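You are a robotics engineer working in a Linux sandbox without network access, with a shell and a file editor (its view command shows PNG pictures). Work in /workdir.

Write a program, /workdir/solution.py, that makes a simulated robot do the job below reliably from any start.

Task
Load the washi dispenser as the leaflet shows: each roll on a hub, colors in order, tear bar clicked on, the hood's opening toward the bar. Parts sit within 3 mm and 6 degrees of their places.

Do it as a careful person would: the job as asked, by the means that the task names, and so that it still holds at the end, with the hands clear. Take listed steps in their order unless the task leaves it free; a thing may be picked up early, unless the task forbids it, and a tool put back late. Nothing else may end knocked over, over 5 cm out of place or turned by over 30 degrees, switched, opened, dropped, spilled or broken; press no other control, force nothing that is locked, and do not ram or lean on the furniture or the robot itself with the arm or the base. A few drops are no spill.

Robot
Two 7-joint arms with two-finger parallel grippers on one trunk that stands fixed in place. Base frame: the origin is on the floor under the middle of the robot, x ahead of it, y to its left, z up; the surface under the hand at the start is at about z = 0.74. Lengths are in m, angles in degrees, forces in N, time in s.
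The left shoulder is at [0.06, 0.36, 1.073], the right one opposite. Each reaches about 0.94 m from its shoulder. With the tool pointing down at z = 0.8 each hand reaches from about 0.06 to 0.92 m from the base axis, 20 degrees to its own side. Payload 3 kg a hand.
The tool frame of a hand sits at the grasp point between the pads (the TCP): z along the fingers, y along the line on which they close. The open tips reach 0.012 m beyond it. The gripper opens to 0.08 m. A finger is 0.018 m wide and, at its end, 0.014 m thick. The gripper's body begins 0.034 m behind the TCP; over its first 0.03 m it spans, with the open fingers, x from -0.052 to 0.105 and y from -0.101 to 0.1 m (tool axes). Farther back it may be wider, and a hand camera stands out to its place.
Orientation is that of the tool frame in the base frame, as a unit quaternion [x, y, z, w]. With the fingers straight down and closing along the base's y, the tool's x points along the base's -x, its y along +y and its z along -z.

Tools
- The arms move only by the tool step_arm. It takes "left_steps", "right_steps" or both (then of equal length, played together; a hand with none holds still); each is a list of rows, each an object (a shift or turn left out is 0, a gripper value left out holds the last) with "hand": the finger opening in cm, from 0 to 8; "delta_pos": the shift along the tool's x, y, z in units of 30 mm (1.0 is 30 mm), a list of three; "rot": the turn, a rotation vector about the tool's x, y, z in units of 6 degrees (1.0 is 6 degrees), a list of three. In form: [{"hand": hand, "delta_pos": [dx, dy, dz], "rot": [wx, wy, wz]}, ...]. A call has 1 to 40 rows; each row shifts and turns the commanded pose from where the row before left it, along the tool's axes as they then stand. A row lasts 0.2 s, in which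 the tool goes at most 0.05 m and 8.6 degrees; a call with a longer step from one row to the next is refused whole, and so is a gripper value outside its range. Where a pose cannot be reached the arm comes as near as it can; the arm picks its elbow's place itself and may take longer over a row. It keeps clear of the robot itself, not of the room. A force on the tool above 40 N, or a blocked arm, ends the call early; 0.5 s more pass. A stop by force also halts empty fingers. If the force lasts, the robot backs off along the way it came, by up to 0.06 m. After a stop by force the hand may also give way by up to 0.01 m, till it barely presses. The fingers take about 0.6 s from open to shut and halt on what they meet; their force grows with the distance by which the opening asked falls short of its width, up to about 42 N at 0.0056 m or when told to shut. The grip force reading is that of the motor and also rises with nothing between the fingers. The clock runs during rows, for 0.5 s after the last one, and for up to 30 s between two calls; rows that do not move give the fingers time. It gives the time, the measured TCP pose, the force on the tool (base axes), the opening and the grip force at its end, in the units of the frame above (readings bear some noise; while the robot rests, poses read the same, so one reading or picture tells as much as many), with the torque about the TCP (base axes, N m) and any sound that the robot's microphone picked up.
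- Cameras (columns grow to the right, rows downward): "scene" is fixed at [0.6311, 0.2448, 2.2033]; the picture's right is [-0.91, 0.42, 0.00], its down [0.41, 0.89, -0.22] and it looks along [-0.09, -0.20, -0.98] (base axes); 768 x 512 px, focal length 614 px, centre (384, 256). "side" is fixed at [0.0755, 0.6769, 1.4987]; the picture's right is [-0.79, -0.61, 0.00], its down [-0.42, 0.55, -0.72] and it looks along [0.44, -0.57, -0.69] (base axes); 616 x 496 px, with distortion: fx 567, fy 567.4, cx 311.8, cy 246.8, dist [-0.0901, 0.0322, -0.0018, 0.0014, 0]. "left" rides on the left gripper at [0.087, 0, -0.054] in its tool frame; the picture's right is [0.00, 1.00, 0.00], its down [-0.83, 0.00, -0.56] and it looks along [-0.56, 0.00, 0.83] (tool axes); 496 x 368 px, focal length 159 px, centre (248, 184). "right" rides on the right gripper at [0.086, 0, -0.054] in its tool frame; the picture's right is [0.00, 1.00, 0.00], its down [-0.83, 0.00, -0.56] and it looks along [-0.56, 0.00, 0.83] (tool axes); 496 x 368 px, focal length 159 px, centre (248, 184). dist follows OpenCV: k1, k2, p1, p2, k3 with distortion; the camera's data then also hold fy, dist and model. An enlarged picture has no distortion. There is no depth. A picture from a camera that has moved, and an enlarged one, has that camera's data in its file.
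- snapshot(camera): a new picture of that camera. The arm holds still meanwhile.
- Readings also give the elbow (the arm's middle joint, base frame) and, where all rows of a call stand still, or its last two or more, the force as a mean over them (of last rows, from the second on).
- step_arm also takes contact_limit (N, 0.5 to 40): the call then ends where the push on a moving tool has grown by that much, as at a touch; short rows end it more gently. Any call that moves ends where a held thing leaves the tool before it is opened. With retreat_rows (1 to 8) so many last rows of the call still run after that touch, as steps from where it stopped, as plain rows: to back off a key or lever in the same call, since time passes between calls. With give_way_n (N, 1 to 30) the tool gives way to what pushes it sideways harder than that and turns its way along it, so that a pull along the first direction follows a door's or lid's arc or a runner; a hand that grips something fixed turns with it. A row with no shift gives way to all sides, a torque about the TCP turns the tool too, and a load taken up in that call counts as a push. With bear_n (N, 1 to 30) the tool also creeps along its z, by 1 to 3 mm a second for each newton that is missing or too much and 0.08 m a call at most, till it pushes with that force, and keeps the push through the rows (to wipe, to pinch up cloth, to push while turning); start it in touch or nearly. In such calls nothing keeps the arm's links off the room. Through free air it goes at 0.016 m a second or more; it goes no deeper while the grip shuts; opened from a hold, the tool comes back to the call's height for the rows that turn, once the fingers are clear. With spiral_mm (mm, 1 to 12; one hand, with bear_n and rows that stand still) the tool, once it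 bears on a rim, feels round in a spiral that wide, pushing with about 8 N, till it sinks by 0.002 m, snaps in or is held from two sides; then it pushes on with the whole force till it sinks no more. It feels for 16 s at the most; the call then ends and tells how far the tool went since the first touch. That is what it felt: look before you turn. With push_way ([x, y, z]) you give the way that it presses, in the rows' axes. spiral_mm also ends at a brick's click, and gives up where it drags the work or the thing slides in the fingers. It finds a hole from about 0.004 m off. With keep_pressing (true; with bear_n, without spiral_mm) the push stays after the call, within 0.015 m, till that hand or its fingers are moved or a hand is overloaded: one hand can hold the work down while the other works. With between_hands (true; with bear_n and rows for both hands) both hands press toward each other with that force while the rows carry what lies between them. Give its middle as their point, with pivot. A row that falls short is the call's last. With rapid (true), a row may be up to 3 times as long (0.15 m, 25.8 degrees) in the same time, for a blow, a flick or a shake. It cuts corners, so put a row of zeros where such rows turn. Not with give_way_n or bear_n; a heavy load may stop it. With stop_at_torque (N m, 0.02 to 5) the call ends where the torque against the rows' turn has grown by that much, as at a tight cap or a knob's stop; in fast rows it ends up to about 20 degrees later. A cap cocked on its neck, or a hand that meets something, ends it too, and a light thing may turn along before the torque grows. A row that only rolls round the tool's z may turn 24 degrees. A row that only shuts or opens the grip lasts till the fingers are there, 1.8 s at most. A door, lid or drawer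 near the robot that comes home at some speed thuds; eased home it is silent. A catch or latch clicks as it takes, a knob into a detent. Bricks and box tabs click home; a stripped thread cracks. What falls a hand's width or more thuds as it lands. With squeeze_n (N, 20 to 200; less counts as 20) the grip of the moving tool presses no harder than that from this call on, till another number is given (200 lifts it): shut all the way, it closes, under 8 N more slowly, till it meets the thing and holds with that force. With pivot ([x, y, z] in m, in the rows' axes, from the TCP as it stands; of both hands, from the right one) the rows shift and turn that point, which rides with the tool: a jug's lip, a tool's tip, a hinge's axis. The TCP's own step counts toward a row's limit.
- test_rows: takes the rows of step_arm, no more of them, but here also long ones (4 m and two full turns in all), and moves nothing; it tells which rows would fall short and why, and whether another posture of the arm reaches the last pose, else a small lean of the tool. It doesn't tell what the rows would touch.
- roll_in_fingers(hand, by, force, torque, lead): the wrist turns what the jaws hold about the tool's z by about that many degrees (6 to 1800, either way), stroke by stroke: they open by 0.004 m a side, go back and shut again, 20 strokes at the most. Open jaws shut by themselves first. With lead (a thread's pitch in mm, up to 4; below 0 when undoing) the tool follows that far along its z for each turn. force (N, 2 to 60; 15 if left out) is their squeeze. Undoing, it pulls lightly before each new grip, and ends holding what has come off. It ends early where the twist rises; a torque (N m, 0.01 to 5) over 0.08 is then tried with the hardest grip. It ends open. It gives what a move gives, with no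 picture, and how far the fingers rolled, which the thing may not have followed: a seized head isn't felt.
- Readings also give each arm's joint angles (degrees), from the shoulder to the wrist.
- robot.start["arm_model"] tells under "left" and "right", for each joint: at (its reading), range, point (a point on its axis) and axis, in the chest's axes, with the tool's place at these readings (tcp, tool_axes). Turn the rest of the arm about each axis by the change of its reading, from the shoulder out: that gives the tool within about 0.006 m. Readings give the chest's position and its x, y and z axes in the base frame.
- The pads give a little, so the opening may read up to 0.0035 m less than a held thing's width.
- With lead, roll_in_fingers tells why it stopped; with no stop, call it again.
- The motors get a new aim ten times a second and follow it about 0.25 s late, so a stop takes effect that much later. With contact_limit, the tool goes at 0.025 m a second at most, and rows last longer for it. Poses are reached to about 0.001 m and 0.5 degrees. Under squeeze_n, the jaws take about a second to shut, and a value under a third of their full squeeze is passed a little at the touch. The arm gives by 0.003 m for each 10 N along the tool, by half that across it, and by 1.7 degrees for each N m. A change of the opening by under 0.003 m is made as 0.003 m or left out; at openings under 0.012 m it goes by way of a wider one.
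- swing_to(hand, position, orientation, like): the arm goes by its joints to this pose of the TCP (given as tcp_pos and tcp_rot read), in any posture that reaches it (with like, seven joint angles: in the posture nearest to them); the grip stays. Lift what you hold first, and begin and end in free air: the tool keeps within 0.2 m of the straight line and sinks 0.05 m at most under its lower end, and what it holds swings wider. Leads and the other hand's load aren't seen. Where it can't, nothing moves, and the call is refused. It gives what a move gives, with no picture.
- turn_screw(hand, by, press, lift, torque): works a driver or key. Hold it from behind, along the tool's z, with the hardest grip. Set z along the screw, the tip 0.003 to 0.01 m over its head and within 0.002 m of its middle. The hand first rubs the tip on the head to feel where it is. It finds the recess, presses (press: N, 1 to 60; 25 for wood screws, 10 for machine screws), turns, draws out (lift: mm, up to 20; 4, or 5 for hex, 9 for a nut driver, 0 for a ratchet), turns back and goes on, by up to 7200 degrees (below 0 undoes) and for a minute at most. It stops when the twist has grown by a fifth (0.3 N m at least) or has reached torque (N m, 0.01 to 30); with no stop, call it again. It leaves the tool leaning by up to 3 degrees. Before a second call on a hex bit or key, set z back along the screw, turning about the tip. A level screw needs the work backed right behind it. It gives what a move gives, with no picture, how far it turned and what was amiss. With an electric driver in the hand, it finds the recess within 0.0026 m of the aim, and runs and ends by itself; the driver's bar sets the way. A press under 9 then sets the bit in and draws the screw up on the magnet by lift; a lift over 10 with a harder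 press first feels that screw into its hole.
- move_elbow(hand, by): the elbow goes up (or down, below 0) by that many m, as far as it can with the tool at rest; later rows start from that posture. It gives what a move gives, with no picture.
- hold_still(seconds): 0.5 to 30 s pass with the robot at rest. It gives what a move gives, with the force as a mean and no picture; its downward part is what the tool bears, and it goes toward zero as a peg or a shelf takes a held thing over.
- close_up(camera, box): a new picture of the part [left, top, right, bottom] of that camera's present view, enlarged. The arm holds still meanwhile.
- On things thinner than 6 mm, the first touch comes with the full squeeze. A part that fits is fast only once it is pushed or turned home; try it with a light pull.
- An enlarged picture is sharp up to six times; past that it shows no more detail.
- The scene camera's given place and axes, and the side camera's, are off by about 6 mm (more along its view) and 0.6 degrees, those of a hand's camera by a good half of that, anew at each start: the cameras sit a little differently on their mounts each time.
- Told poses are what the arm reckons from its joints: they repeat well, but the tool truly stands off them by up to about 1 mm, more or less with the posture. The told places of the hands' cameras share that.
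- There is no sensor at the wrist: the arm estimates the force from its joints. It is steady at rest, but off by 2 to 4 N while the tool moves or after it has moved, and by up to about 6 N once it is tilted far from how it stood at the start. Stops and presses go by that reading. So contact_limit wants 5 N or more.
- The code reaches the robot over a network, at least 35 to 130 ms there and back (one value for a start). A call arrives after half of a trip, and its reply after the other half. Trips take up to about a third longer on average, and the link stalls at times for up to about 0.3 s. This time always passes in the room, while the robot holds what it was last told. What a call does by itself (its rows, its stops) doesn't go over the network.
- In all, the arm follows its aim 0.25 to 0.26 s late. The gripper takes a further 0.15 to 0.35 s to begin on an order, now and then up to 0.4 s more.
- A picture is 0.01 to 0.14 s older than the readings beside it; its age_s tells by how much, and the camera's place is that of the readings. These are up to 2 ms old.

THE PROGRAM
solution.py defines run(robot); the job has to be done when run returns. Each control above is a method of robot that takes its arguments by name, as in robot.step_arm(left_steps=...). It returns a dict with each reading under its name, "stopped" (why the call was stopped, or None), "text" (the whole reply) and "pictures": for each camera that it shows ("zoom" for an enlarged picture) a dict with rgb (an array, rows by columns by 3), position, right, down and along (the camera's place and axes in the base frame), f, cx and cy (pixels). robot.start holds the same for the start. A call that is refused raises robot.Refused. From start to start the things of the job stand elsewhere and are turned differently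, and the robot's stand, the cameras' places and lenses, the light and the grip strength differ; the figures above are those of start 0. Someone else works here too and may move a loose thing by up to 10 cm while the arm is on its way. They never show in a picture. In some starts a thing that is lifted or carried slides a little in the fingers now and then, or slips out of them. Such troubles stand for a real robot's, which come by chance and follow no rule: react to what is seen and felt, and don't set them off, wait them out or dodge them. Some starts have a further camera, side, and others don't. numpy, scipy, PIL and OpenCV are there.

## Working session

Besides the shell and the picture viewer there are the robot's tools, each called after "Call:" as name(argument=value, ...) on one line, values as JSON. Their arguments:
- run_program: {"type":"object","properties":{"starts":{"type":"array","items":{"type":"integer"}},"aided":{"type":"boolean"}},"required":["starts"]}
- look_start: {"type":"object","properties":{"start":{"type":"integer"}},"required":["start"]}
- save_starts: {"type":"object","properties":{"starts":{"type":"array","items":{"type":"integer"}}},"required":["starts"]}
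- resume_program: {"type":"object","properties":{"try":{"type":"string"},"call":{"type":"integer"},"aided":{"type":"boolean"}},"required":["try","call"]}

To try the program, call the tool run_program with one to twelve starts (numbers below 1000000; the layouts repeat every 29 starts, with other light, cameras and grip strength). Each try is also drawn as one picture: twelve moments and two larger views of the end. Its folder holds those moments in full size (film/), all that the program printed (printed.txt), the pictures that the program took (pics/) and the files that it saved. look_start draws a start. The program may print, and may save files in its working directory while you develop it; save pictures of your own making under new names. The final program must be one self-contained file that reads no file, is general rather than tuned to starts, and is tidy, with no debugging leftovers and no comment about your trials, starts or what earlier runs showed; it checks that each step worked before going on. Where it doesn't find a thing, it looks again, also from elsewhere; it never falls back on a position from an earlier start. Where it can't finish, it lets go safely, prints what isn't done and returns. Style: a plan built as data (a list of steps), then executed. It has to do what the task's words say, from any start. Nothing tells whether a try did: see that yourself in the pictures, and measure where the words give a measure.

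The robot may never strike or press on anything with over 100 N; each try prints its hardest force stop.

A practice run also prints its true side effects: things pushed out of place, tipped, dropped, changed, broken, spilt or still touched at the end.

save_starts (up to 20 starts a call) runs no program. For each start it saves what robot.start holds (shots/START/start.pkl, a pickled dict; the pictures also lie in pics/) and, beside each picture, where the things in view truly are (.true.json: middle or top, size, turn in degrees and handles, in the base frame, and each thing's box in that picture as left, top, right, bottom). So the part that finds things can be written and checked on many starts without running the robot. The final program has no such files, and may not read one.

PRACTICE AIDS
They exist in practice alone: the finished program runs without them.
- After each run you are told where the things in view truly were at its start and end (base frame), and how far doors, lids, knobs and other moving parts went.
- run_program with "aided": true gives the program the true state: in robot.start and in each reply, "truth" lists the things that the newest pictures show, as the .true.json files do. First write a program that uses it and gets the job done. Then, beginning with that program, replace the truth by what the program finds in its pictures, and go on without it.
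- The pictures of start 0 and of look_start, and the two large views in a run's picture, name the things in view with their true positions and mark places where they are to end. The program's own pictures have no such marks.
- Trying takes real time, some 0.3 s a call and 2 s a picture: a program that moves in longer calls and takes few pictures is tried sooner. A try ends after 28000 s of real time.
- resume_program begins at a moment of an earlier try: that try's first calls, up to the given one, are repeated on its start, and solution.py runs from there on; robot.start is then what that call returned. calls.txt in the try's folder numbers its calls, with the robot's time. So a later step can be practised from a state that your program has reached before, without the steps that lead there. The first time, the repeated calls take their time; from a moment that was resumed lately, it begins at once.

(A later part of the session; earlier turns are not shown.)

```bash
cd /workdir; cat src/f_bench.py src/g_finding.py
```

```text
# ---------------------------------------------------------------- the bench, and moving over it

HOVER = 0.055
Choice = collections.namedtuple('Choice', 'cost part arm grasp spin')


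def hover(tools, height=HOVER):
    """Poses that far above these, along a way on which the open fingers pass what lies between them."""
    closing = tools[..., :3, 1]
    result = np.array(tools)
    result[..., :3, 3] += height * unit(UP - closing[..., 2:] * closing)
    return result


def lightest(costs, surcharge):
    """The least sum of a known cost and a surcharge that is dear to work out: (sum, index)."""
    best = np.inf, None
    for i in np.argsort(costs):
        if costs[i] >= best[0]:
            break
        total = costs[i] + surcharge(i)
        if total < best[0]:
            best = total, i
    return best


def gap_to(obstacles, solids, pose):
    back = inverse(pose)
    return min((solids.gap(other, back @ place) for other, place in obstacles), default=1.0)


class Bench:
    """What is known of the things on the table, and where a hand can go among them."""

    def __init__(self, robot):
        self.arms = [Arm(robot, 'left'), Arm(robot, 'right')]
        self.board = self.leaflet = None
        self.base = Part('base', BASES)
        self.rolls = [Part(f'roll {number}', ROLLS, bay) for number, bay in enumerate(BAYS, 1)]
        self.hubs = [Part('hub', HUBS) for _ in BAYS]
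        self.bar = Part('tear bar', BARS, shift(0, RAIL_Y * MM, RAIL_Z * MM))
        self.hood = Part('hood', HOODS, shift(0, AXLE_Y * MM, (PLATE_Z + 0.7) * MM))
        self.parts = [self.base, *self.rolls, self.hood, self.bar, *self.hubs]
        self.surveys, self.up_to_date = 0, False

    def other(self, arm):
        return self.arms[1 - self.arms.index(arm)]

    def loads(self):
        return [arm.load for arm in self.arms if arm.load]

    def place_base(self, pose):
        self.base.pose = on_board(pose)
        for part in self.parts:
            if part.mounted:
                part.pose = self.base.pose @ part.seat

    def things(self, but):
        fixtures = [(BOARD, self.board), (LEAFLET, self.leaflet)]
        return [(shape, pose) for shape, pose in fixtures + [(p.shape, p.pose) for p in self.parts if p not in but]
                if pose is not None]

    def obstacles(self, *but):
        return [(shape.bulk, pose) for shape, pose in self.things(but)]

    def focus(self, view, *subjects):
        """The view with everything but the subjects standing in its way. The clear hood does so only in a hand."""
        things = self.things(subjects if self.hood in self.loads() else [*subjects, self.hood])
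        return view.behind([(shape.solids, pose) for shape, pose in things if shape is not BOARD])

    def look(self, arm, points, *subjects):
        return self.focus(arm.look(points, self.other(arm)), *subjects)

    def margin_on_board(self, points):
        """How far inside the board's outline these points lie."""
        local = apply(inverse(self.board), points)
        return np.minimum(BOARD_X * MM - np.abs(local[..., 0]), BOARD_Y * MM - np.abs(local[..., 1]))

    def height(self, points):
        """The height of these points over the board or the table."""
        return points[..., 2] - np.where(self.margin_on_board(points) > -2 * MM, BOARD_Z, TABLE_Z)

    def sunk(self, part):
        """How far a part seems to lie below what it rests on, as it does when an arm's told pose is off."""
        corners = apply(part.pose, part.shape.solids.corners)
        floor = np.where(self.margin_on_board(corners) > 3 * MM, BOARD_Z, TABLE_Z)
        return np.clip((floor - corners[:, 2]).max(), 0, 5 * MM)

    def effort(self, arm, tools, opening):
        """The cost of coming down to these tool poses, as far as it doesn't depend on things nearby."""
        lean, slant = angle(tools[:, :3, 2], -UP), 90 - angle(tools[:, :3, 1], UP)
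        costs = np.maximum(arm.strain(tools), arm.strain(hover(tools))) + (lean / 30) ** 2 + (slant / 9) ** 2
        for solids, least in ((finger_solids(round(opening / MM)), 1.2 * MM), (PALM, 6 * MM)):
            costs[self.height(apply(tools, solids.corners)).min(axis=-1) < least] = np.inf
        return np.where(lean < 62, costs + arm.ill_luck(tools), np.inf)

    @staticmethod
    def crowding(tool, opening, obstacles):
        """The cost of how near the hand comes to other things; infinite where it could touch them."""
        cost = 0
        for solids, least, ample in ((finger_solids(round(opening / MM)), 1.5, 8), (PALM, 5, 20)):
            gap = gap_to(obstacles, solids, tool) / MM
            if gap < least:
                return np.inf
            cost += 4 * ramp(gap, ample, least) ** 2
        return cost

    def easiest(self, arm, tools, opening, obstacles, costs=0.0):
        """Of these tool poses, the one that is best to go to: (cost, index)."""
        return lightest(costs + self.effort(arm, tools, opening), lambda i: self.crowding(tools[i], opening, obstacles))

    def choose(self, parts, arms, grasps, sequel, near=None):
        """The best way to take one of the parts, counting the cost of what is to follow; None if there is none."""
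        choices = []
        for arm, grasp in itertools.product(arms, grasps):
            follow_up = None
            for part in parts:
                tools = raised(part.pose, self.sunk(part)) @ part.kind.spins @ grasp
                costs = 0.0 if near is None else angle(tools[:, :3, 0], near[:3, 0]) / 15
                cost, i = self.easiest(arm, tools, part.kind.opening, self.obstacles(part), costs)
                if i is not None:
                    follow_up = sequel(arm, grasp) if follow_up is None else follow_up
                    choices.append(Choice(cost + follow_up, part, arm, grasp, part.kind.spins[i]))
        return min((choice for choice in choices if choice.cost < np.inf), key=lambda choice: choice.cost, default=None)

    def free_spots(self, *but):
        """Places on the board with room around them, best where both arms reach: (points, costs)."""
        points = apply(self.board, box(np.arange(-340, 341, 20), np.arange(-110, 111, 20), [4]) * MM)
        room = self.margin_on_board(points) + 0.01
        for solids, pose in self.obstacles(*but):
            room = np.minimum(room, solids.distance(apply(inverse(pose), points)))
        costs = np.where(room > 0.028, 5 * ramp(room, 0.075, 0.028) ** 2, np.inf)
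        for arm in self.arms:
            costs += np.minimum(arm.strain(np.array([tool_at(point + 0.05 * UP) for point in points])), 8)
        best = np.argsort(costs)[:24]
        return points[best], costs[best]

    @staticmethod
    def routes(arm, goal):
        if np.linalg.norm((goal - arm.pose)[:2, 3]) < 0.015 and apart(arm.pose, goal)[1] < 10:
            yield [goal]
        for height in TABLE_Z + np.array([0.13, 0.19, 0.27]):
            up, over = (raised(pose, max(height - pose[2, 3], 0)) for pose in (arm.pose, goal))
            yield [up, over, goal]
            middle = (up[:3, 3] + over[:3, 3]) / 2
            for yaw in heading(goal @ FINGERS_DOWN), 0:
                yield [up, tool_at([min(middle[0], 0.5), middle[1], max(middle[2], height)], yaw), over, goal]

    def travel(self, arm, goal, opening=None, then=(), alone=True):
        """Takes a hand to the goal over everything on the table, with the other arm out of the way."""
        if alone:
            self.park(self.other(arm))
        obstacles = self.obstacles(arm.load) + self.other(arm).hand()
        bodies = [(finger_solids(round(max(opening or 0, arm.width) / MM)), np.eye(4)), (PALM, np.eye(4))]
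        bodies += [(arm.load.shape.bulk, inverse(arm.grasp))] if arm.load else []

        def gap(tool):
            return min(gap_to(obstacles, solids, tool @ place) for solids, place in bodies)

        needed = min(0.015, gap(arm.pose) - 2 * MM, gap(goal) - 2 * MM)
        routes = [(path, arm.poses_along(path, 0.02, 8.0)) for path in self.routes(arm, goal)]
        for path, poses in sorted(routes, key=lambda route: np.sum(arm.strain(route[1]) > 6)):
            if all(gap(pose) >= needed for pose in poses) and arm.can_follow([*path, *then]):
                return arm.move(*path, opening=opening)
        if arm.wound() and goal is not arm.rest and not arm.parked():
            self.park(arm)
            return self.travel(arm, goal, opening, then, alone)
        arm.mishaps.append(goal)
        raise Trouble(f'the {arm.side} arm has no way to its goal')

    def park(self, arm):
        if not arm.parked():
            self.travel(arm, arm.rest, alone=False)
        for _ in range(3):
            if arm.wound():
                arm.unwind()

    def go_and_see(self, arm, target, yaw):
        """Brings a hand camera to where it looks down on the target, as nearly along this yaw as it can."""
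        options = box(range(-90, 91, 15), either_way(0, 12, 24), either_way(0, 15))
        views = np.array([tool_at(target, yaw + turned, pitch) @ turn('x', roll) for turned, pitch, roll in options])
        distances = np.array([0.11, 0.15, 0.2])
        tools = np.concatenate([views @ shift(0.02, 0, -distance) for distance in distances])
        costs = np.add.outer(distances / 0.04, (options[:, 0] / 25) ** 2).ravel()
        costs[apply(tools, finger_solids(80).corners)[..., 2].min(axis=-1) < BOARD_Z + 0.09] = np.inf
        _, i = self.easiest(arm, tools, 0.08, self.obstacles(), costs)
        if i is None:
            raise Trouble(f'the {arm.side} arm has no place to look from')
        self.travel(arm, tools[i], 0.08)


# ---------------------------------------------------------------- finding things

# Where the hands look from: ahead of and beside the board's middle, height, yaw and pitch.
STATIONS = [(0.0, 0.2, 0.29, 0, 8), (-0.05, 0.3, 0.26, -60, 0), (-0.03, 0.18, 0.24, 45, 0)]


def find_board(bench):
    """Looks for the board from where the hands are, and from higher up until two sightings agree."""
    regions = [shift(x, y, BOARD_Z) @ turns('z', *np.arange(-102, -77, 1.5))
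               for x in np.linspace(0.3, 0.78, 5) for y in either_way(0, 0.15)]
    belief, sightings = stiffness((50, 50, 5), (0.5, 0.5, 10)), []
    for x in (None, 0.5, 0.38, 0.6):
        if x is not None:
            for arm in bench.arms:
                arm.move(raised(arm.pose, 0.02), tool_at([x, arm.sign * 0.22, TABLE_Z + 0.36]))
        views = [bench.look(arm, None) for arm in bench.arms]
        fit = strongest(best_fit(BOARD, views, guesses, 0.09, belief, tries=2) for guesses in regions)
        if fit.share > 0.15:
            if any(apart(fit.pose, earlier)[0] < 0.025 for earlier in sightings):
                bench.board = on_board(fit.pose)
                return
            sightings.append(fit.pose)
    raise Trouble('the board is not in sight')


def find_leaflet(bench, arm):
    """The best match for the leaflet, which leans back behind the board."""
    view = bench.look(arm, apply(bench.board, box(both(300), (110, 310), (-9, 200)) * MM))
    leaning = np.array([shift(0, 0.21, z * MM) @ turn('z', yaw) @ turn('x', 60)
                        for yaw in range(-16, 17, 2) for z in (-10, -5, 0)])
    fit = strongest(best_fit(LEAFLET, [view], bench.board @ shift(x * MM) @ leaning, 0.04,
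                             stiffness((50, 50, 6), (2, 2, 10))) for x in range(-120, 121, 40))
    return strongest([fit, search(LEAFLET, [view], fit.pose, 15, (2, 2, 3), np.eye(4))])


def read_leaflet(bench):
    """Takes the order of the colours from the leaflet's view from above, once two readings agree."""
    readings = []
    for arm, aside in zip(bench.arms * 2, (0.03, -0.06, -0.03, -0.12)):
        bench.travel(arm, tool_at(bench.board[:3, 3] + [-0.01, aside, 0.25], 0, -12), 0.08)
        fit = find_leaflet(bench, arm)
        view = bench.look(arm, apply(fit.pose, box((0, 195), (0, 95), [0]) * MM))
        if fit.share > 0.3 and view.sees(apply(fit.pose, box(range(10, 161, 15), (27, 63), [0]) * MM)).all():
            hues = printed_hues(view, fit.pose)
            if any(np.abs(wrap(hues - earlier)).max() < 40 for earlier in readings):
                for roll, printed in zip(bench.rolls, hues):
                    roll.hue = printed
                bench.leaflet = fit.pose
                return
            readings.append(hues)
    raise Trouble('the leaflet cannot be read')


def printed_hues(view, leaflet):
    """The hues of the rolls in the leaflet's view from above, from the first bay to the last."""
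    def colour(us, vs):
        return view.colours(apply(leaflet, box(us, vs, [0]) * MM)).mean(axis=0)

    paper, plate = colour((8, 10, 12), range(25, 65, 4)), colour(range(40, 160, 4), (27, 29))
    readings = [np.array([colour(u + offset + np.linspace(-4, 4, 5), np.linspace(40, 63, 15))
                          for u in 50.5 + 24.73 * np.arange(BAY_COUNT)]) for offset in range(-10, 11)]
    stripes = max(readings, key=lambda colours: np.linalg.norm(unit(colours) - unit(plate), axis=1).sum())
    return np.array([hue(stripe[None] / paper) for stripe in stripes])


def calibrate_camera(bench, arm):
    """Learns how a hand camera sits on its mount by looking at the base from several sides."""
    line = bench.base.middle() - arm.shoulder
    sightings, rough = [], bench.base.pose
    for yaw in np.degrees(np.arctan2(line[1], line[0])) + arm.sign * np.array([75, 0, -75, -150]):
        bench.go_and_see(arm, bench.base.middle() + 0.02 * UP, yaw)
        view = bench.look(arm, apply(rough, box(both(85), both(55), (0, 45)) * MM), bench.base)
        fit = best_fit(BASE, [view], [raised(rough, z * MM) for z in range(-8, 9, 4)], 0.022, stiffness(20, 3), tries=3)
        if fit.share > BASES.least_share:
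            sightings.append((view.pose, fit.pose))
    if len(sightings) < 3:
        raise Trouble(f'the {arm.side} camera did not find the base again')
    arm.correction, pose = calibrate(sightings)
    arm.calibrated = True
    bench.place_base(pose)


def recognise_roll(views, pose):
    """Tells a bare roll from one with a hub in it: (shape, fit)."""
    upward = pose if pose[2, 2] > 0 else pose @ turn('x', 180)
    poses = [upward, upward @ turn('x', 180)] if tilt(upward) > 60 else [upward]
    looks = [(shape, refine(shape, views, pose, stiffness(1, 3), 1.5 * MM))
             for shape in (ROLL, ROLL_WITH_HUB_UP, ROLL_ON_HUB) for pose in poses]
    return max(looks, key=lambda look: look[1].share)


def recognise_bar(views, pose):
    """Tells on which of its faces the tear bar lies; its holes show unless that is a side."""
    fits = [strongest(search(BAR, views, pose @ rolled(a + flip, 4.5), 2, (6, 2, 1)) for flip in (0, 180))
            for a in (0, 90)]
    level, on_side = sorted(fits, key=lambda fit: -abs(fit.pose[2, 2]))
    return level if holes_show(views, level.pose) > 0.25 else on_side


def recognise_hood(views, fit):
    """Tells whether the hood lies as it seemed to, or rolled over by a quarter turn."""
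    others = [search(HOOD, views, fit.pose @ rolled(degrees, HOOD_Z / 2), 8, HOODS.doubt) for degrees in both(90)]
    return likelier(fit, strongest(others))


def seeds(bench, kind, overview, count):
    """Where something like this kind of part shows among what isn't known yet: (strength, place) each."""
    arm, view = overview
    length, width, height = kind.patch
    chart = Chart(view, [bench.board[0, 3], bench.board[1, 3] + arm.sign * 0.22, TABLE_Z + height * MM], 0.28, 2 * MM)
    rays = chart.points.reshape(-1, 3) - view.eye
    ground = view.eye + rays * (BOARD_Z - view.eye[2]) / rays[:, 2:]
    unexplained = cv2.erode(np.uint8(bench.focus(view).sees(ground)).reshape(chart.shown.shape), np.ones((5, 5)))
    local, sheet = (apply(inverse(pose), chart.points) for pose in (bench.board, bench.leaflet))
    allowed = (np.abs(local[..., 1]) < 0.26) & (arm.sign * local[..., 0] < 0.02) & chart.shown
    allowed &= (sheet[..., 2] > 0) | (np.abs(sheet[..., 0]) > 0.21)
    return spots(chart, kind.likeness(chart.rgb / table_colour(chart)) * unexplained, allowed, length, width, count)


def along_ray(eye, place, poses, landmark):
    """The poses, each moved over its own level to where the eye sees its landmark in line with the place."""
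    poses = np.array(poses)
    marks = apply(poses, landmark)
    poses[:, :3, 3] += eye + np.outer((marks[:, 2] - eye[2]) / (place[2] - eye[2]), place - eye) - marks
    return poses


def sighting_at(bench, kind, place):
    """Takes a close look at a place from the stations: the best match for this kind as (shape, fit, view)."""
    around = place + box(*[both(0.8 * kind.shape.radius + 0.018)] * 2, both(0.03))
    arms = bench.arms if kind in (BARS, HOODS) else [bench.arms[int(place[1] < bench.board[1, 3])]]
    views = [bench.look(arm, around) for arm in arms]
    guesses = shift(*place[:2]) @ np.array(kind.guesses)
    if kind is BASES:
        loaded = base_shape(*(i for i, roll in enumerate(bench.rolls) if roll.mounted))
        return BASE, best_fit(loaded, views, guesses, 0.035, stiffness(20, 3), tries=6), views[0]
    fit = best_fit(kind.shape, views, guesses, 0.022, tries=6)
    if kind.after_a_fall and fit.share < kind.sure_share:
        guesses = along_ray(views[0].eye, place, kind.after_a_fall, kind.landmark)
        fit = strongest([fit, best_fit(kind.shape, views, guesses, max(0.022, kind.shape.radius / 2), tries=8)])
    fit = strongest([fit, search(kind.shape, views, fit.pose, 6, kind.doubt)])
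    return *(recognise_roll(views, fit.pose) if kind is ROLLS else (kind.shape, fit)), views[0]


def agree(shape, a, b):
    """Tells whether two sightings of a thing agree on its place and on the line of its axis."""
    axis = 2 if shape.turned else 0
    return (np.linalg.norm(apply(a, shape.middle) - apply(b, shape.middle)) < 8 * MM
            and abs(angle(a[:3, axis], b[:3, axis]) - 90) > 70)


def scan(bench, parts, overviews, earlier):
    """Tries likely places until these parts of one kind are found.

    A doubtful match counts only where it agrees with an earlier sighting; the others are given back.
    """
    kind, missing, doubtful = parts[0].kind, list(parts), []
    places = [(np.inf, apply(pose, kind.shape.middle)) for pose in earlier]
    places += [seed for overview in overviews for seed in seeds(bench, kind, overview, len(parts) + 6)]
    if kind in (BARS, HOODS) and all(roll.mounted for roll in bench.rolls):
        places.append((0.1, apply(bench.base.pose @ parts[0].seat, kind.landmark)))

    def free(point):
        covered = [roll for roll in bench.rolls if roll.mounted and kind is HOODS]
        return all(solids.distance(apply(inverse(pose), point)) > 4 * MM
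                   for solids, pose in bench.obstacles(bench.base, *covered) if solids is not BOARD.bulk)

    def is_the_rail(point):
        return kind is BARS and BASE.solids.distance(apply(inverse(bench.base.pose), point)) < 2 * MM

    for strength, place in sorted(places, key=lambda seed: -seed[0]):
        if not (missing and strength > 0.03 and free(place)):
            continue
        shape, fit, view = sighting_at(bench, kind, place)
        middle = apply(fit.pose, shape.middle)
        if fit.share < 0.8 * kind.least_share or not free(middle) or is_the_rail(middle):
            continue
        if fit.share > kind.sure_share or any(agree(kind.shape, fit.pose, before) for before in earlier):
            part = missing.pop(0)
            part.shape, part.pose = shape, fit.pose
            if kind is ROLLS:
                part.seen_hue = roll_hue(view, fit.pose)
        else:
            doubtful.append(fit.pose)
    return doubtful


def roll_hue(view, pose):
    points = np.vstack([ring(20, z) for z in both(8.05)] + [ring(23.05, z) for z in (-4, 0, 4)])
    points = apply(pose, points * MM)
    return hue(view.colours(points[view.behind([(ROLL.solids, pose)]).sees(points)]))


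def sort_rolls(bench, rolls):
    """Hands what was seen of the loose rolls to the bays whose colours they match."""
    seen = [(roll.pose, roll.shape, roll.seen_hue) for roll in rolls if roll.pose is not None]
    misfits = wrap(np.subtract.outer([roll.hue for roll in rolls], [sighting[2] for sighting in seen])) ** 2
    for roll in rolls:
        roll.pose = None
    for i, j in zip(*linear_sum_assignment(misfits)):
        rolls[i].pose, rolls[i].shape, rolls[i].seen_hue = seen[j]
        if len(seen) == len(rolls):
            rolls[i].hue = rolls[i].seen_hue
        if in_place(bench, rolls[i], rolls[i].pose, 7, 20):
            rolls[i].pose, rolls[i].shape = bench.base.pose @ rolls[i].seat, ROLL_ON_HUB


def overlook(bench):
    """Takes both hands to the next pair of stations; gives each camera's view of its half of the board."""
    ahead, aside, height, yaw, pitch = STATIONS[bench.surveys % len(STATIONS)]
    x, y = bench.board[:2, 3]
    for arm in sorted(bench.arms, key=lambda arm: arm.sign * (arm.pose[1, 3] - y)):
        station = tool_at([x + ahead, y + arm.sign * aside, TABLE_Z + height], arm.sign * yaw, pitch)
        bench.travel(arm, station, None if arm.load else 0.08, alone=False)
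    halves = [box(x + np.array(both(0.24)), y + arm.sign * np.array([-0.06, 0.5]), [BOARD_Z]) for arm in bench.arms]
    overviews = [(arm, bench.look(arm, half, *bench.parts)) for arm, half in zip(bench.arms, halves)]
    if all(arm.calibrated for arm in bench.arms):
        bench.board = on_board(best_fit(BOARD, [view for _, view in overviews], bench.board @ turns('z', -1, 0, 1),
                                        0.02, stiffness((20, 20, 2), (0.3, 0.3, 3))).pose)
    return overviews


def survey(bench, kinds=(BASES, HOODS, ROLLS, BARS, HUBS)):
    """Finds afresh every part of these kinds that is not in a hand, from as many stations as it takes."""
    sought = [part for part in bench.parts if part.kind in kinds and part not in bench.loads()]
    loose = {kind: [part for part in sought if part.kind is kind and not part.mounted] for kind in kinds}
    earlier = {kind: [part.pose for part in loose[kind] if part.pose is not None] for kind in kinds}

    def missing(kind):
        parts = [part for part in loose[kind] if part.pose is None]
        if kind is HUBS:
            wanted = sum(roll.shape is ROLL for roll in bench.rolls)
            return parts[:max(wanted - sum(hub.pose is not None for hub in bench.hubs), 0)]
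        return parts

    bench.up_to_date, overviews = False, overlook(bench)
    for part in sought:
        part.pose = None
    for kind in kinds:
        for attempt in range(len(STATIONS)):
            if not missing(kind):
                break
            if attempt > 0:
                bench.surveys += 1
                overviews = overlook(bench)
            earlier[kind] += scan(bench, missing(kind), overviews, earlier[kind])
            if kind is ROLLS:
                sort_rolls(bench, loose[ROLLS])
        if bench.base.pose is None and bench.bar.mounted:  # it hardly shows under a fallen hood
            bench.base.pose = earlier[BASES][0]
        require(bench.base)
        bench.place_base(bench.base.pose)
    bench.up_to_date = HUBS in kinds


def require(*parts):
    for part in parts:
        if part.pose is None:
            raise Trouble(f'the {part.name} is not in sight')


def inspect(bench, arm, part, earlier=(), millimetres=6):
    """Measures a part from where the hand is, together with earlier views of it."""
    view = bench.look(arm, part.shape.surroundings(part.pose, (millimetres + 3) * MM), part)
    fit = search(part.shape, [*earlier, view], part.pose, millimetres, part.kind.doubt)
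    if refine(part.shape, [view], fit.pose, stiffness(0.3, 0.3), MM).share < 0.8 * part.kind.least_share:
        raise Trouble(f'the {part.name} is not where it was')
    part.pose = fit.pose
    return view


def look_from_both_sides(bench, part, yaw):
    """Views of a part along this yaw and against it, by the nearer hand."""
    arm, views = min(bench.arms, key=lambda arm: np.linalg.norm(arm.shoulder - part.middle())), []
    for way in sorted([yaw, yaw + 180], key=lambda way: abs(wrap(way - heading(arm.pose @ FINGERS_DOWN)))):
        bench.go_and_see(arm, part.middle(), way)
        views.append(bench.look(arm, part.shape.surroundings(part.pose, 0.015), part))
    return views


def find_opening(bench, hood, views):
    """Tells on which side the hood is open, with views from more sides where that hardly shows."""
    def evidence():
        return sum(openness(view, hood.pose, -1) - openness(view, hood.pose, 1) for view in views)

    for yaw in 60, 120:
        if abs(evidence()) < 0.3:
            views = views + look_from_both_sides(bench, hood, heading(hood.pose) + yaw)
    if evidence() < 0:
        hood.pose = hood.pose @ turn('z', 180)


def examine(bench, part):
    """Tells how the tear bar or the hood lies; gives the views that show it."""
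    views = look_from_both_sides(bench, part, heading(part.pose) + 90)
    fit = search(part.shape, views, part.pose, 8, part.kind.doubt)
    fit = recognise_bar(views, fit.pose) if part.kind is BARS else recognise_hood(views, fit)
    if fit.share < part.kind.least_share:
        raise Trouble(f'the {part.name} is not where it was')
    part.pose = fit.pose
    if part.kind is HOODS and tilt(part.pose) < 45:
        find_opening(bench, part, views)
    return views


def track(bench, part, views):
    """Measures the base, or a roll, that lies flat and about where it was."""
    views, belief = [bench.focus(view, part) for view in views], stiffness((3, 3, 1), (0.3, 0.3, 1))
    fit = likelier(refine(part.shape, views, part.pose, belief, 3 * MM),
                   best_fit(part.shape, views, part.pose @ turns('z', -1, 0, 1), 5 * MM, belief, tries=3))
    if fit.share < 0.6 * part.kind.least_share:
        raise Trouble(f'the {part.name} is not where it was')
    part.pose = fit.pose
    bench.place_base(bench.base.pose)


def in_place(bench, part, pose, millimetres, degrees):
    """Tells whether this pose of a part is that near to its place on the base."""
    place = bench.base.pose @ part.seat
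    distance = np.linalg.norm(apply(pose, part.kind.shape.middle) - apply(place, part.kind.shape.middle))
    turned = 90 - abs(90 - angle(pose[:3, 2], place[:3, 2])) if part.shape.turned else apart(pose, place)[1]
    return distance < millimetres * MM and turned < degrees


def confirm_mounted(bench, part, views):
    """Tells from these views whether a part sits in its place, and notes it."""
    track(bench, bench.base, views)
    place, views = bench.base.pose @ part.seat, [bench.focus(view, part) for view in views]
    fit = strongest([refine(part.shape, views, place, stiffness(2, 2)), search(part.shape, views, place, 4, (3, 3, 3))])
    part.mounted = fit.share > 0.65 * part.kind.least_share and in_place(bench, part, fit.pose, 2.8, 5.5)
    bench.place_base(bench.base.pose)
    return part.mounted
```

```bash
cd /workdir; cat src/h_handling.py src/i_job.py
```

```text
# ---------------------------------------------------------------- handling

EASY = 9.0                  # the cost up to which a part is taken as it lies
WAITING = shift(z=-0.06)    # where a hand stands before it takes a part over


def holds(arm, kind):
    return kind.widths[0] < arm.width < kind.widths[1]


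def take(bench, choice, sequel, grasps, earlier=()):
    """Picks a part up, after measuring it from close by."""
    part, arm, kind = choice.part, choice.arm, choice.part.kind
    for _ in range(4):
        tool = part.pose @ choice.spin @ choice.grasp
        bench.travel(arm, hover(tool), kind.opening, then=[tool])
        inspect(bench, arm, part, earlier)
        choice = bench.choose([part], [arm], grasps, sequel, near=arm.pose)
        if choice is None:
            return False
        tool = part.pose @ choice.spin @ choice.grasp
        distance, turned = apart(hover(tool), arm.pose)
        if distance < 0.012 and turned < 10:
            break
    else:
        raise Trouble(f'the {part.name} looks different each time')
    arm.settle(hover(tool, 0.025))
    if arm.feel(tool) > 2.5 * MM:
        raise Trouble(f'the fingers met something on the way to the {part.name}')
    arm.settle(tool, 0.6 * MM)
    arm.grip(0, kind.squeeze)
    if not holds(arm, kind):
        raise Trouble(f'the fingers missed the {part.name}')
    arm.load, arm.grasp, part.mounted = part, choice.grasp, False
    if part.shape is ROLL_WITH_HUB_UP:
        part.shape = ROLL_ON_HUB
    arm.move(hover(arm.pose))
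    return True


def measure_load(bench, arm):
    """Finds how the part now sits between the pads, where it may have slid or turned."""
    part = arm.load
    if not holds(arm, part.kind):
        raise Trouble(f'the {part.name} has left the fingers')
    view = bench.look(arm, part.shape.surroundings(part.pose, 0.01), part)
    held = inverse(arm.grasp)
    rough = search(part.shape, [view], part.pose, 6, (3, 12, 1), arm.pose).pose
    slid = moved(held, change_between(held, inverse(arm.pose) @ rough) * [1, 0, 1, 0, 1, 0])
    belief = stiffness((1.5, 0.3, 1.5), (1.5, 3, 0.5), arm.pose)
    fit = likelier(*(refine(part.shape, [view], arm.pose @ start, belief) for start in (held, slid)))
    if fit.share < 0.6 * part.kind.least_share:
        raise Trouble(f'the {part.name} does not sit in the fingers as it should')
    part.pose, arm.grasp = fit.pose, inverse(fit.pose) @ arm.pose


def let_go(arm, opening):
    """Opens the fingers and draws them up and away."""
    arm.load = arm.grasp = None
    arm.grip(opening)
    arm.move(hover(arm.pose))


def resting_places(bench, part, rests):
    """Poses in which a part could be set down on the board, and their costs."""
    points, spot_costs = bench.free_spots(part)
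    stale = [sum(np.linalg.norm(point[:2] - place[:2]) < 0.04 for place in part.set_downs) for point in points]
    corners, poses, costs = part.kind.shape.solids.corners, [], []
    for rest, rest_cost in rests:
        height = BOARD_Z - apply(rest, corners)[:, 2].min()
        for point, cost in zip(points, spot_costs + np.multiply(stale, 3)):
            poses.append(shift(*point[:2], height) @ turns('z', *range(0, 360, 15)) @ rest)
            costs.append(np.full(len(poses[-1]), cost + rest_cost))
    poses, costs = np.concatenate(poses), np.concatenate(costs)
    bounds = part.kind.shape.bulk.corners
    inside = bench.margin_on_board(apply(poses, bounds)).min(axis=-1) > 0.006
    return poses[inside], costs[inside]


def resting_place(bench, arm, part, grasp, places):
    """The best of these places for a part held so: (cost, pose)."""
    poses, costs = places
    tools, obstacles = poses @ grasp, bench.obstacles(part)

    def crowding(i):
        gap = gap_to(obstacles, part.shape.bulk, poses[i]) / MM
        cost = bench.crowding(tools[i], part.kind.opening, obstacles) + 3 * ramp(gap, 25, 6) if gap > 6 else np.inf
        if part.kind is BARS:  # it will have to be taken by its middle
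            cost += min(bench.crowding(on_board(poses[i]) @ BAR_FROM_ABOVE, BARS.opening, obstacles), 15)
        return cost

    cost, i = lightest(costs + bench.effort(arm, tools, part.kind.opening), crowding)
    return cost, None if i is None else poses[i]


def set_down(bench, arm):
    """Lays what a hand holds on a free spot of the board."""
    part = arm.load
    as_it_hangs = (FINGERS_DOWN @ inverse(arm.grasp)) * [1, 1, 1, 0] + np.diag([0, 0, 0, 1])
    places = resting_places(bench, part, [*part.kind.rests, (as_it_hangs, 12)])
    _, place = resting_place(bench, arm, part, arm.grasp, places)
    if place is None:
        raise Trouble(f'there is no place for the {part.name}')
    bench.travel(arm, hover(place @ arm.grasp), then=[place @ arm.grasp])
    with contextlib.suppress(Trouble):
        measure_load(bench, arm)
    arm.settle(hover(place @ arm.grasp, 0.04), 2 * MM)
    if arm.feel(raised(place @ arm.grasp, -0.3 * MM)) > 12 * MM:
        raise Trouble(f'the {part.name} met something on its way down')
    if part.shape is ROLL_ON_HUB and tilt(part.pose) < 45:
        part.shape = ROLL_WITH_HUB_UP
    part.set_downs += (part.middle(),)
    let_go(arm, part.kind.opening)
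    if part.shape.turned:
        settled = min(part.kind.guesses, key=lambda pose: angle(pose[:3, 2], part.pose[:3, 2]))
        part.pose[:3, :3] = settled[:3, :3]
    inspect(bench, arm, part, millimetres=10)


def carry_off(bench, parts, earlier=()):
    """Moves one of these parts to where it lies well, by the very fingertips if need be; tells whether it could."""
    kind = parts[0].kind
    places = resting_places(bench, parts[0], kind.rests)

    def sequel(arm, grasp):
        return resting_place(bench, arm, parts[0], grasp, places)[0]

    shallow = [grasp @ shift(z=-3.5 * MM) for grasp in kind.grasps]
    for grasps, limit in (kind.grasps, EASY), (kind.grasps + shallow, np.inf):
        choice = bench.choose(parts, bench.arms, grasps, sequel)
        if choice is not None and choice.cost < limit and take(bench, choice, sequel, grasps, earlier):
            set_down(bench, choice.arm)
            return True
    return False


def poise_over(bench, part):
    """Brings the tips of one hand's shut fingers just over the top of a part; gives that hand."""
    top = apply(part.pose, part.shape.solids.corners)[:, 2].max()
    tools = np.array([tool_at([*part.middle()[:2], top + 0.017], yaw) for yaw in range(0, 360, 15)])
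    ways = [(*bench.easiest(arm, tools, 0, bench.obstacles(part)), arm) for arm in bench.arms]
    _, i, arm = min(ways, key=lambda way: way[0])
    if i is None:
        raise Trouble(f'no hand can get at the {part.name}')
    bench.travel(arm, hover(tools[i]), 0.0, then=[tools[i]])
    inspect(bench, arm, part)
    arm.settle(shift(*(part.middle() - tools[i][:3, 3])[:2]) @ tools[i])
    return arm


def drag_clear(bench, part):
    """Slides a part that the fingers can't get round into the open, under their tips."""
    obstacles, corners = bench.obstacles(part), apply(part.pose, part.shape.solids.corners)
    if bench.height(corners).min() > 4 * MM:
        raise Trouble(f'no hand can get at the {part.name}')

    def room(way):
        gaps = [gap_to(obstacles, part.shape.bulk, shift(*way * share) @ part.pose) for share in (0.25, 0.5, 1)]
        return sum(gaps) + min(bench.margin_on_board(corners + way).min(), 0)

    way, arm = max(ring(0.05, 0, sides=12), key=room), poise_over(bench, part)
    arm.feel(raised(arm.pose, -0.012), 6, step=0.002)
    arm.send(arm.rows([shift(*way) @ arm.pose], 0.004, 3.0), bear_n=6)
    arm.move(hover(arm.pose), opening=part.kind.opening)
    part.pose = shift(*way) @ part.pose
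    inspect(bench, arm, part, millimetres=10)


def ferry(bench, parts, earlier=()):
    """Moves one of these parts to where both hands can get at it, or else what lies in its way."""
    def gap(other):
        return min(gap_to([(other.shape.bulk, other.pose)], part.shape.bulk, part.pose) for part in parts)

    if not carry_off(bench, parts, earlier):
        loose = [part for part in bench.parts if part.kind.grasps and part.pose is not None and not part.mounted]
        near = min(0.07, gap(bench.base) + 0.02)
        neighbours = sorted((part for part in loose if part not in parts and gap(part) < near), key=gap)
        if not any(carry_off(bench, [part]) for part in neighbours):
            drag_clear(bench, parts[0])


def meeting_place(bench, giver, grasp, opening):
    """Where a part is best passed on to the other hand, so that the two hands form a V over the board."""
    part, taker = giver.load, bench.other(giver)
    backs = -giver.grasp[:3, 2], -grasp[:3, 2]
    up, left = unit(backs[0] + backs[1]), giver.sign * unit(backs[0] - backs[1])
    meeting = shift(*part.shape.middle)
    meeting[:3, :3] = np.column_stack([np.cross(left, up), left, up])
    points, spot_costs = bench.free_spots(part)
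    options = box(range(len(points)), (0.12, 0.16), either_way(0, 15, 30))
    poses = np.array([shift(*points[int(i)] + height * UP) @ turn('z', yaw) for i, height, yaw in options])
    poses = poses @ inverse(meeting)
    costs = spot_costs[options[:, 0].astype(int)] / 2 + options[:, 1] / 0.04 + (options[:, 2] / 30) ** 2
    obstacles, holds_at = bench.obstacles(part), ((giver, giver.grasp), (taker, grasp), (taker, grasp @ WAITING))
    _, i = lightest(costs + sum(arm.strain(poses @ hold) + arm.ill_luck(poses @ hold) for arm, hold in holds_at),
                    lambda i: sum(bench.crowding(poses[i] @ hold, opening, obstacles) for _, hold in holds_at))
    if i is None:
        raise Trouble('the hands have no place to meet')
    return poses[i]


def hand_over(bench, giver, grasp):
    """Passes a part to the other hand, which takes it with this grasp; gives that hand."""
    part, taker, opening = giver.load, bench.other(giver), giver.load.kind.opening + 0.005
    bench.travel(giver, meeting_place(bench, giver, grasp, opening) @ giver.grasp)
    measure_load(bench, giver)
    if gap_to(giver.hand(), PALM, part.pose @ grasp) < 3 * MM:
        raise Trouble(f'the {part.name} has turned too far in the fingers')
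    bench.travel(taker, part.pose @ grasp @ WAITING, opening, then=[part.pose @ grasp], alone=False)
    view = bench.look(taker, part.shape.surroundings(part.pose, 0.01), part)
    fit = search(part.shape, [view], part.pose, 5, (2, 2, 2))
    if fit.share < 0.7 * part.kind.least_share:
        raise Trouble(f'the other hand does not see the {part.name}')
    gap = gap_to(giver.hand()[:1], finger_solids(round(opening / MM)), part.pose @ grasp)
    for clearance in 3 * MM, 4.5 * MM:
        hold = raised(grasp, min(gap - clearance, 0))
        taker.settle(fit.pose @ hold @ shift(z=-0.04))
        if taker.feel(fit.pose @ hold) < 3 * MM:
            break
    else:
        raise Trouble('the hands met too early')
    taker.settle(fit.pose @ hold, 0.6 * MM)
    taker.grip(0, part.kind.squeeze)
    if not holds(taker, part.kind):
        raise Trouble(f'the other hand missed the {part.name}')
    taker.load, taker.grasp, giver.load, giver.grasp = part, hold, None, None
    giver.grip(opening)
    giver.move(giver.pose @ shift(z=-0.08))
    return taker


def vantage(bench, arm, fixture, seat, height):
    """A tool pose near this height over the seat, from which the load does not hide the seat."""
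    part, place, obstacles = arm.load, fixture.pose @ seat, bench.obstacles(arm.load)
    points = apply(fixture.pose, fixture.shape.points[::6])
    points = points[part.shape.bulk.distance(apply(inverse(place), points)) < 0.02]
    offsets = box(*[np.linspace(-0.14, 0.14, 15)] * 2, (0, 0.04))
    tools = np.array([shift(*offset + height * UP) for offset in offsets]) @ place @ arm.grasp
    lens = arm.lens.behind([(solids, inverse(arm.pose) @ pose)
                            for solids, pose in [*arm.hand(), (part.shape.solids, part.pose)]])
    shown = np.array([lens.sees(apply(inverse(tool), points)).mean() for tool in tools])

    def crowding(i):
        gap = gap_to(obstacles, part.shape.bulk, tools[i] @ inverse(arm.grasp))
        return bench.crowding(tools[i], arm.width, obstacles) if gap > 0.01 else np.inf

    _, i = lightest(np.linalg.norm(offsets, axis=1) / 0.04 + 10 * ramp(shown, 0.7, 0.2) + arm.strain(tools), crowding)
    if i is None:
        raise Trouble(f'the {arm.side} arm has no place to look from')
    return tools[i]


def line_up(bench, arm, fixture, seat, height):
    """Measures the fixture, then the load, and brings the load to this height over its seat."""
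    part = arm.load
    bench.travel(arm, vantage(bench, arm, fixture, seat, height + 0.02))
    track(bench, fixture, [bench.look(arm, part.shape.surroundings(fixture.pose @ seat, 0.025))])
    bench.travel(arm, raised(fixture.pose @ seat @ arm.grasp, height + 0.02), then=[fixture.pose @ seat @ arm.grasp])
    for _ in range(3):
        measure_load(bench, arm)
        seated = fixture.pose @ seat @ arm.grasp
        if bench.crowding(seated, arm.width, bench.obstacles(part, fixture, *bench.rolls)) == np.inf:
            raise Trouble(f'the {part.name} has turned too far in the fingers')
        near = apart(arm.pose, raised(seated, height))[0] < 3 * MM
        arm.settle(raised(seated, height))
        if near:
            break


def lower(bench, arm, fixture, seat, height, stages, tolerance):
    """Lowers the load into its seat through these shifts (mm), and lines it up again whenever it is stopped."""
    for _ in range(3):
        line_up(bench, arm, fixture, seat, height)
        goal, above, axes = fixture.pose @ seat @ arm.grasp, arm.pose, turn('z', heading(fixture.pose))
        if all(arm.feel(shift(*apply(axes, stage) * MM) @ goal) < tolerance for stage in stages):
            return goal
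        arm.move(above)
    raise Trouble(f'the {arm.load.name} does not go into its place')


# ---------------------------------------------------------------- the job

def worth_taking(choice):
    """An awkward grasp is used only when moving the part has not made it easier."""
    return choice is not None and (choice.cost < EASY or len(choice.part.set_downs) > 0)


def seat_cost(bench, arm, part, seats, grasp):
    """The best of these seats on the base for a part held so: (cost, index)."""
    tools = bench.base.pose @ np.array(seats) @ grasp
    return bench.easiest(arm, tools, part.kind.widths[1], bench.obstacles(part, bench.base, *bench.rolls))


def hub_seats(grasp):
    """Poses of a hub in its roll's frame: on the board, or as deep as the fingertips allow."""
    tips = apply(grasp, finger_solids(34).corners)[:, 2].min()
    return shift(z=max(6.8 * MM, 9.6 * MM - tips)) @ ANY_SPIN


def insert_hub(bench, roll):
    """Lays the roll flat within reach and lowers a hub into it."""
    hubs = [hub for hub in bench.hubs if hub.pose is not None]
    require(roll, *(hubs or bench.hubs))
    grasps = [grasp for grasp in HUBS.grasps if angle(grasp[:3, 2], -UP) < 60]

    def seating(arm, grasp):
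        return bench.easiest(arm, roll.pose @ hub_seats(grasp) @ grasp, HUBS.opening, bench.obstacles(roll, arm.load))

    def sequel(arm, grasp):
        return seating(arm, grasp)[0]

    if tilt(roll.pose) > 5 or (not roll.set_downs and max(sequel(arm, grasp_at(9.25)) for arm in bench.arms) > 4):
        return ferry(bench, [roll])
    choice = bench.choose(hubs, bench.arms, grasps, sequel)
    if not worth_taking(choice):
        return ferry(bench, hubs)
    if not take(bench, choice, sequel, grasps):
        return
    arm, hub = choice.arm, choice.part
    seat = hub_seats(arm.grasp)[seating(arm, arm.grasp)[1]]
    lower(bench, arm, roll, seat, 0.02, [(0, 0, 0)], 3 * MM)
    hub.pose, roll.shape = None, ROLL_WITH_HUB_UP
    let_go(arm, HUBS.opening)
    view = inspect(bench, arm, roll)
    roll.shape, _ = recognise_roll([view], roll.pose)
    if roll.shape is ROLL:
        raise Trouble(f'the hub is not in {roll.name}')


def hang_roll(bench, roll):
    """Takes a roll with its hub, stands it on edge in the other hand and lowers it into its bay."""
    require(roll)
    if in_place(bench, roll, roll.pose, 7, 20):
        if confirm_mounted(bench, roll, look_from_both_sides(bench, roll, heading(bench.base.pose))):
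            return
    grasps = [ROLL_FROM_ABOVE, ROLL_ON_EDGE]

    def sequel(arm, grasp):
        last = bench.other(arm) if grasp is ROLL_FROM_ABOVE else arm
        return seat_cost(bench, last, roll, [roll.seat], ROLL_ON_EDGE)[0]

    choice = bench.choose([roll], bench.arms, grasps, sequel)
    if not worth_taking(choice):
        return ferry(bench, [roll])
    if not take(bench, choice, sequel, grasps):
        return
    arm = choice.arm
    if arm.grasp is ROLL_FROM_ABOVE:
        arm = hand_over(bench, arm, ROLL_ON_EDGE)
    lower(bench, arm, bench.base, roll.seat, 0.036, [(-1.1, 0, 19), (0.3, 0, 17), (0.3, 0, 0.3)], 4 * MM)
    let_go(arm, 0.052)
    confirm_mounted(bench, roll, [bench.look(arm, roll.shape.surroundings(roll.pose, 0.02))])


def turn_bar_over(bench, bar, views):
    """Gives a bar that lies on its side or back a quarter turn by passing it to the other hand."""
    def sequel(_, grasp):
        return abs(abs(grasp[0, 3]) - 0.03) / 0.015

    choice = bench.choose([bar], bench.arms, BAR_BY_ITS_FACES, sequel)
    if not worth_taking(choice):
        return ferry(bench, [bar], views)
    if not take(bench, choice, sequel, BAR_BY_ITS_FACES, views):
        return
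    held = choice.arm.grasp
    face = rolled(90 if held[2, 2] > 0.5 else 0, 4.5)
    taker = hand_over(bench, choice.arm, face @ grasp_above(3, 0, held[0, 3] / MM - 60 * np.sign(held[0, 3])))
    set_down(bench, taker)


def press_home(arm, bar, start):
    """Presses down from this pose until the tear bar is heard to snap onto its pegs."""
    for force in 32, 38:
        arm.feel(raised(start, -0.02), force, step=0.001)
        arm.move(start)
        if any(word in sound for sound in arm.sounds for word in ('snap', 'click')):
            bar.mounted = True
            return
    raise Trouble('the tear bar does not click')


def click_bar(bench, bar):
    """Sets the tear bar on its two pegs and presses it home."""
    require(bar)
    views = examine(bench, bar)
    for arm in bench.arms:
        arm.sounds.clear()
    if tilt(bar.pose) > 45:
        return turn_bar_over(bench, bar, views)
    if any(in_place(bench, bar, pose, 4.5, 6) for pose in bar.pose @ BARS.spins):  # fallen onto its pegs
        arm = poise_over(bench, bar)
        press_home(arm, bar, arm.pose)
        return arm.move(hover(arm.pose))
    seats = bar.seat @ BARS.spins

    def sequel(arm, grasp):
        return seat_cost(bench, arm, bar, seats, grasp)[0]

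    choice = bench.choose([bar], bench.arms, [BAR_FROM_ABOVE], sequel)
    if not worth_taking(choice):
        return ferry(bench, [bar], views)
    if not take(bench, choice, sequel, [BAR_FROM_ABOVE], views):
        return
    arm = choice.arm
    seat = seats[seat_cost(bench, arm, bar, seats, arm.grasp)[1]]
    press_home(arm, bar, lower(bench, arm, bench.base, seat, 0.012, [(0, 0, 0)], 5 * MM))
    let_go(arm, 0.0155)


def put_hood_on(bench, hood):
    """Lowers the hood over the rolls, its opening toward the tear bar."""
    require(hood)
    views = examine(bench, hood)
    if in_place(bench, hood, hood.pose, 7, 20) and confirm_mounted(bench, hood, views):
        return

    def sequel(arm, grasp):
        return seat_cost(bench, arm, hood, [hood.seat], grasp)[0]

    grasps = [grasp for grasp in HOOD_ACROSS if grasp[2, 0] > -0.4]  # from lower down, the hood hides the base
    choice = bench.choose([hood], bench.arms, grasps, sequel)
    if not worth_taking(choice):
        return ferry(bench, [hood], views)
    if not take(bench, choice, sequel, grasps, views):
        return
    lower(bench, choice.arm, bench.base, hood.seat, 0.06, [(0, 0, 12), (0, 0, -0.3)], 4.5 * MM)
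    let_go(choice.arm, HOODS.opening)
    confirm_mounted(bench, hood, look_from_both_sides(bench, hood, heading(hood.pose) + 90))


def empty_hands(bench):
    """Sets down what an interrupted step left in a hand."""
    for arm in bench.arms:
        if arm.load:
            set_down(bench, arm)


def release(bench):
    """Where a load can't be taken anywhere: lowers it until it touches, and lets go."""
    for arm in bench.arms:
        if arm.load:
            arm.feel(raised(arm.pose, TABLE_Z + 0.012 - arm.pose[2, 3]))
            let_go(arm, arm.load.kind.opening)


def withdraw(bench):
    """After a mishap: notes it, frees empty fingers and draws the hands back."""
    bench.up_to_date = False
    for arm in sorted(bench.arms, key=lambda arm: arm.load is not None):
        if arm.load and not holds(arm, arm.load.kind):
            arm.load.pose[2, 3] = BOARD_Z + 0.015  # it is first looked for right below
            arm.load = arm.grasp = None
        if arm.pose[2, 3] < TABLE_Z + 0.22:
            arm.mishaps.append(arm.pose)
            if not arm.load:
                arm.grip(min(arm.width + 0.006, 0.08))
            high = arm.pose[2, 3] > TABLE_Z + 0.11
            arm.send(arm.rows([arm.pose @ shift(z=-0.06) if high else hover(arm.pose, 0.07)], 0.02, 6.0))


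def calibrate_cameras(bench):
    survey(bench, [BASES])
    for arm in bench.arms:
        if not arm.calibrated:
            calibrate_camera(bench, arm)


def clear_hands(bench):
    for arm in bench.arms:
        bench.park(arm)


Step = collections.namedtuple('Step', 'name action subjects done tries', defaults=[4])


def make_plan(bench):
    """The steps of the job, and those that end the work whether or not the job is done."""
    def mounting(name, action, part):
        return Step(name, action, [part], lambda: part.mounted, 12)

    emptying = Step('empty the hands', empty_hands, [], lambda: not bench.loads())
    job = [Step('find the board', find_board, [], lambda: bench.board is not None, 2),
           Step('read the leaflet', read_leaflet, [], lambda: bench.leaflet is not None, 2),
           Step('calibrate the hand cameras', calibrate_cameras, [], lambda: all(a.calibrated for a in bench.arms)),
           emptying,
           Step('find the parts', survey, [], lambda: bench.up_to_date)]
    for roll in bench.rolls:
        job += [Step(f'put a hub into {roll.name}', insert_hub, [roll], lambda roll=roll: roll.shape is not ROLL, 12),
                mounting(f'hang {roll.name} in its bay', hang_roll, roll)]
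    job += [mounting('click the tear bar on', click_bar, bench.bar),
            mounting('put the hood on', put_hood_on, bench.hood)]
    ending = [emptying, Step('let go', release, [], emptying.done),
              Step('take the hands away', clear_hands, [], lambda: all(arm.parked() for arm in bench.arms))]
    return job, ending


def execute(bench, plan, refused):
    """Always works on the first step that is not done, until one has used up its tries."""
    tries = collections.Counter()
    while (step := next((step for step in plan if not step.done()), None)) and tries[step.name] < step.tries:
        try:
            step.action(bench, *step.subjects)
        except (Trouble, refused) as trouble:
            print(f'{step.name}: {trouble}')
            with contextlib.suppress(refused):
                withdraw(bench)
        tries[step.name] = 0 if step.done() else tries[step.name] + 1


def run(robot):
    bench = Bench(robot)
    job, ending = make_plan(bench)
    execute(bench, job, robot.Refused)
    for step in ending:
        execute(bench, [step], robot.Refused)
    undone = [step.name for step in job + ending[1:] if not step.done()]
    print('Not done: ' + '; '.join(undone) if undone else 'The dispenser is loaded.')
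```

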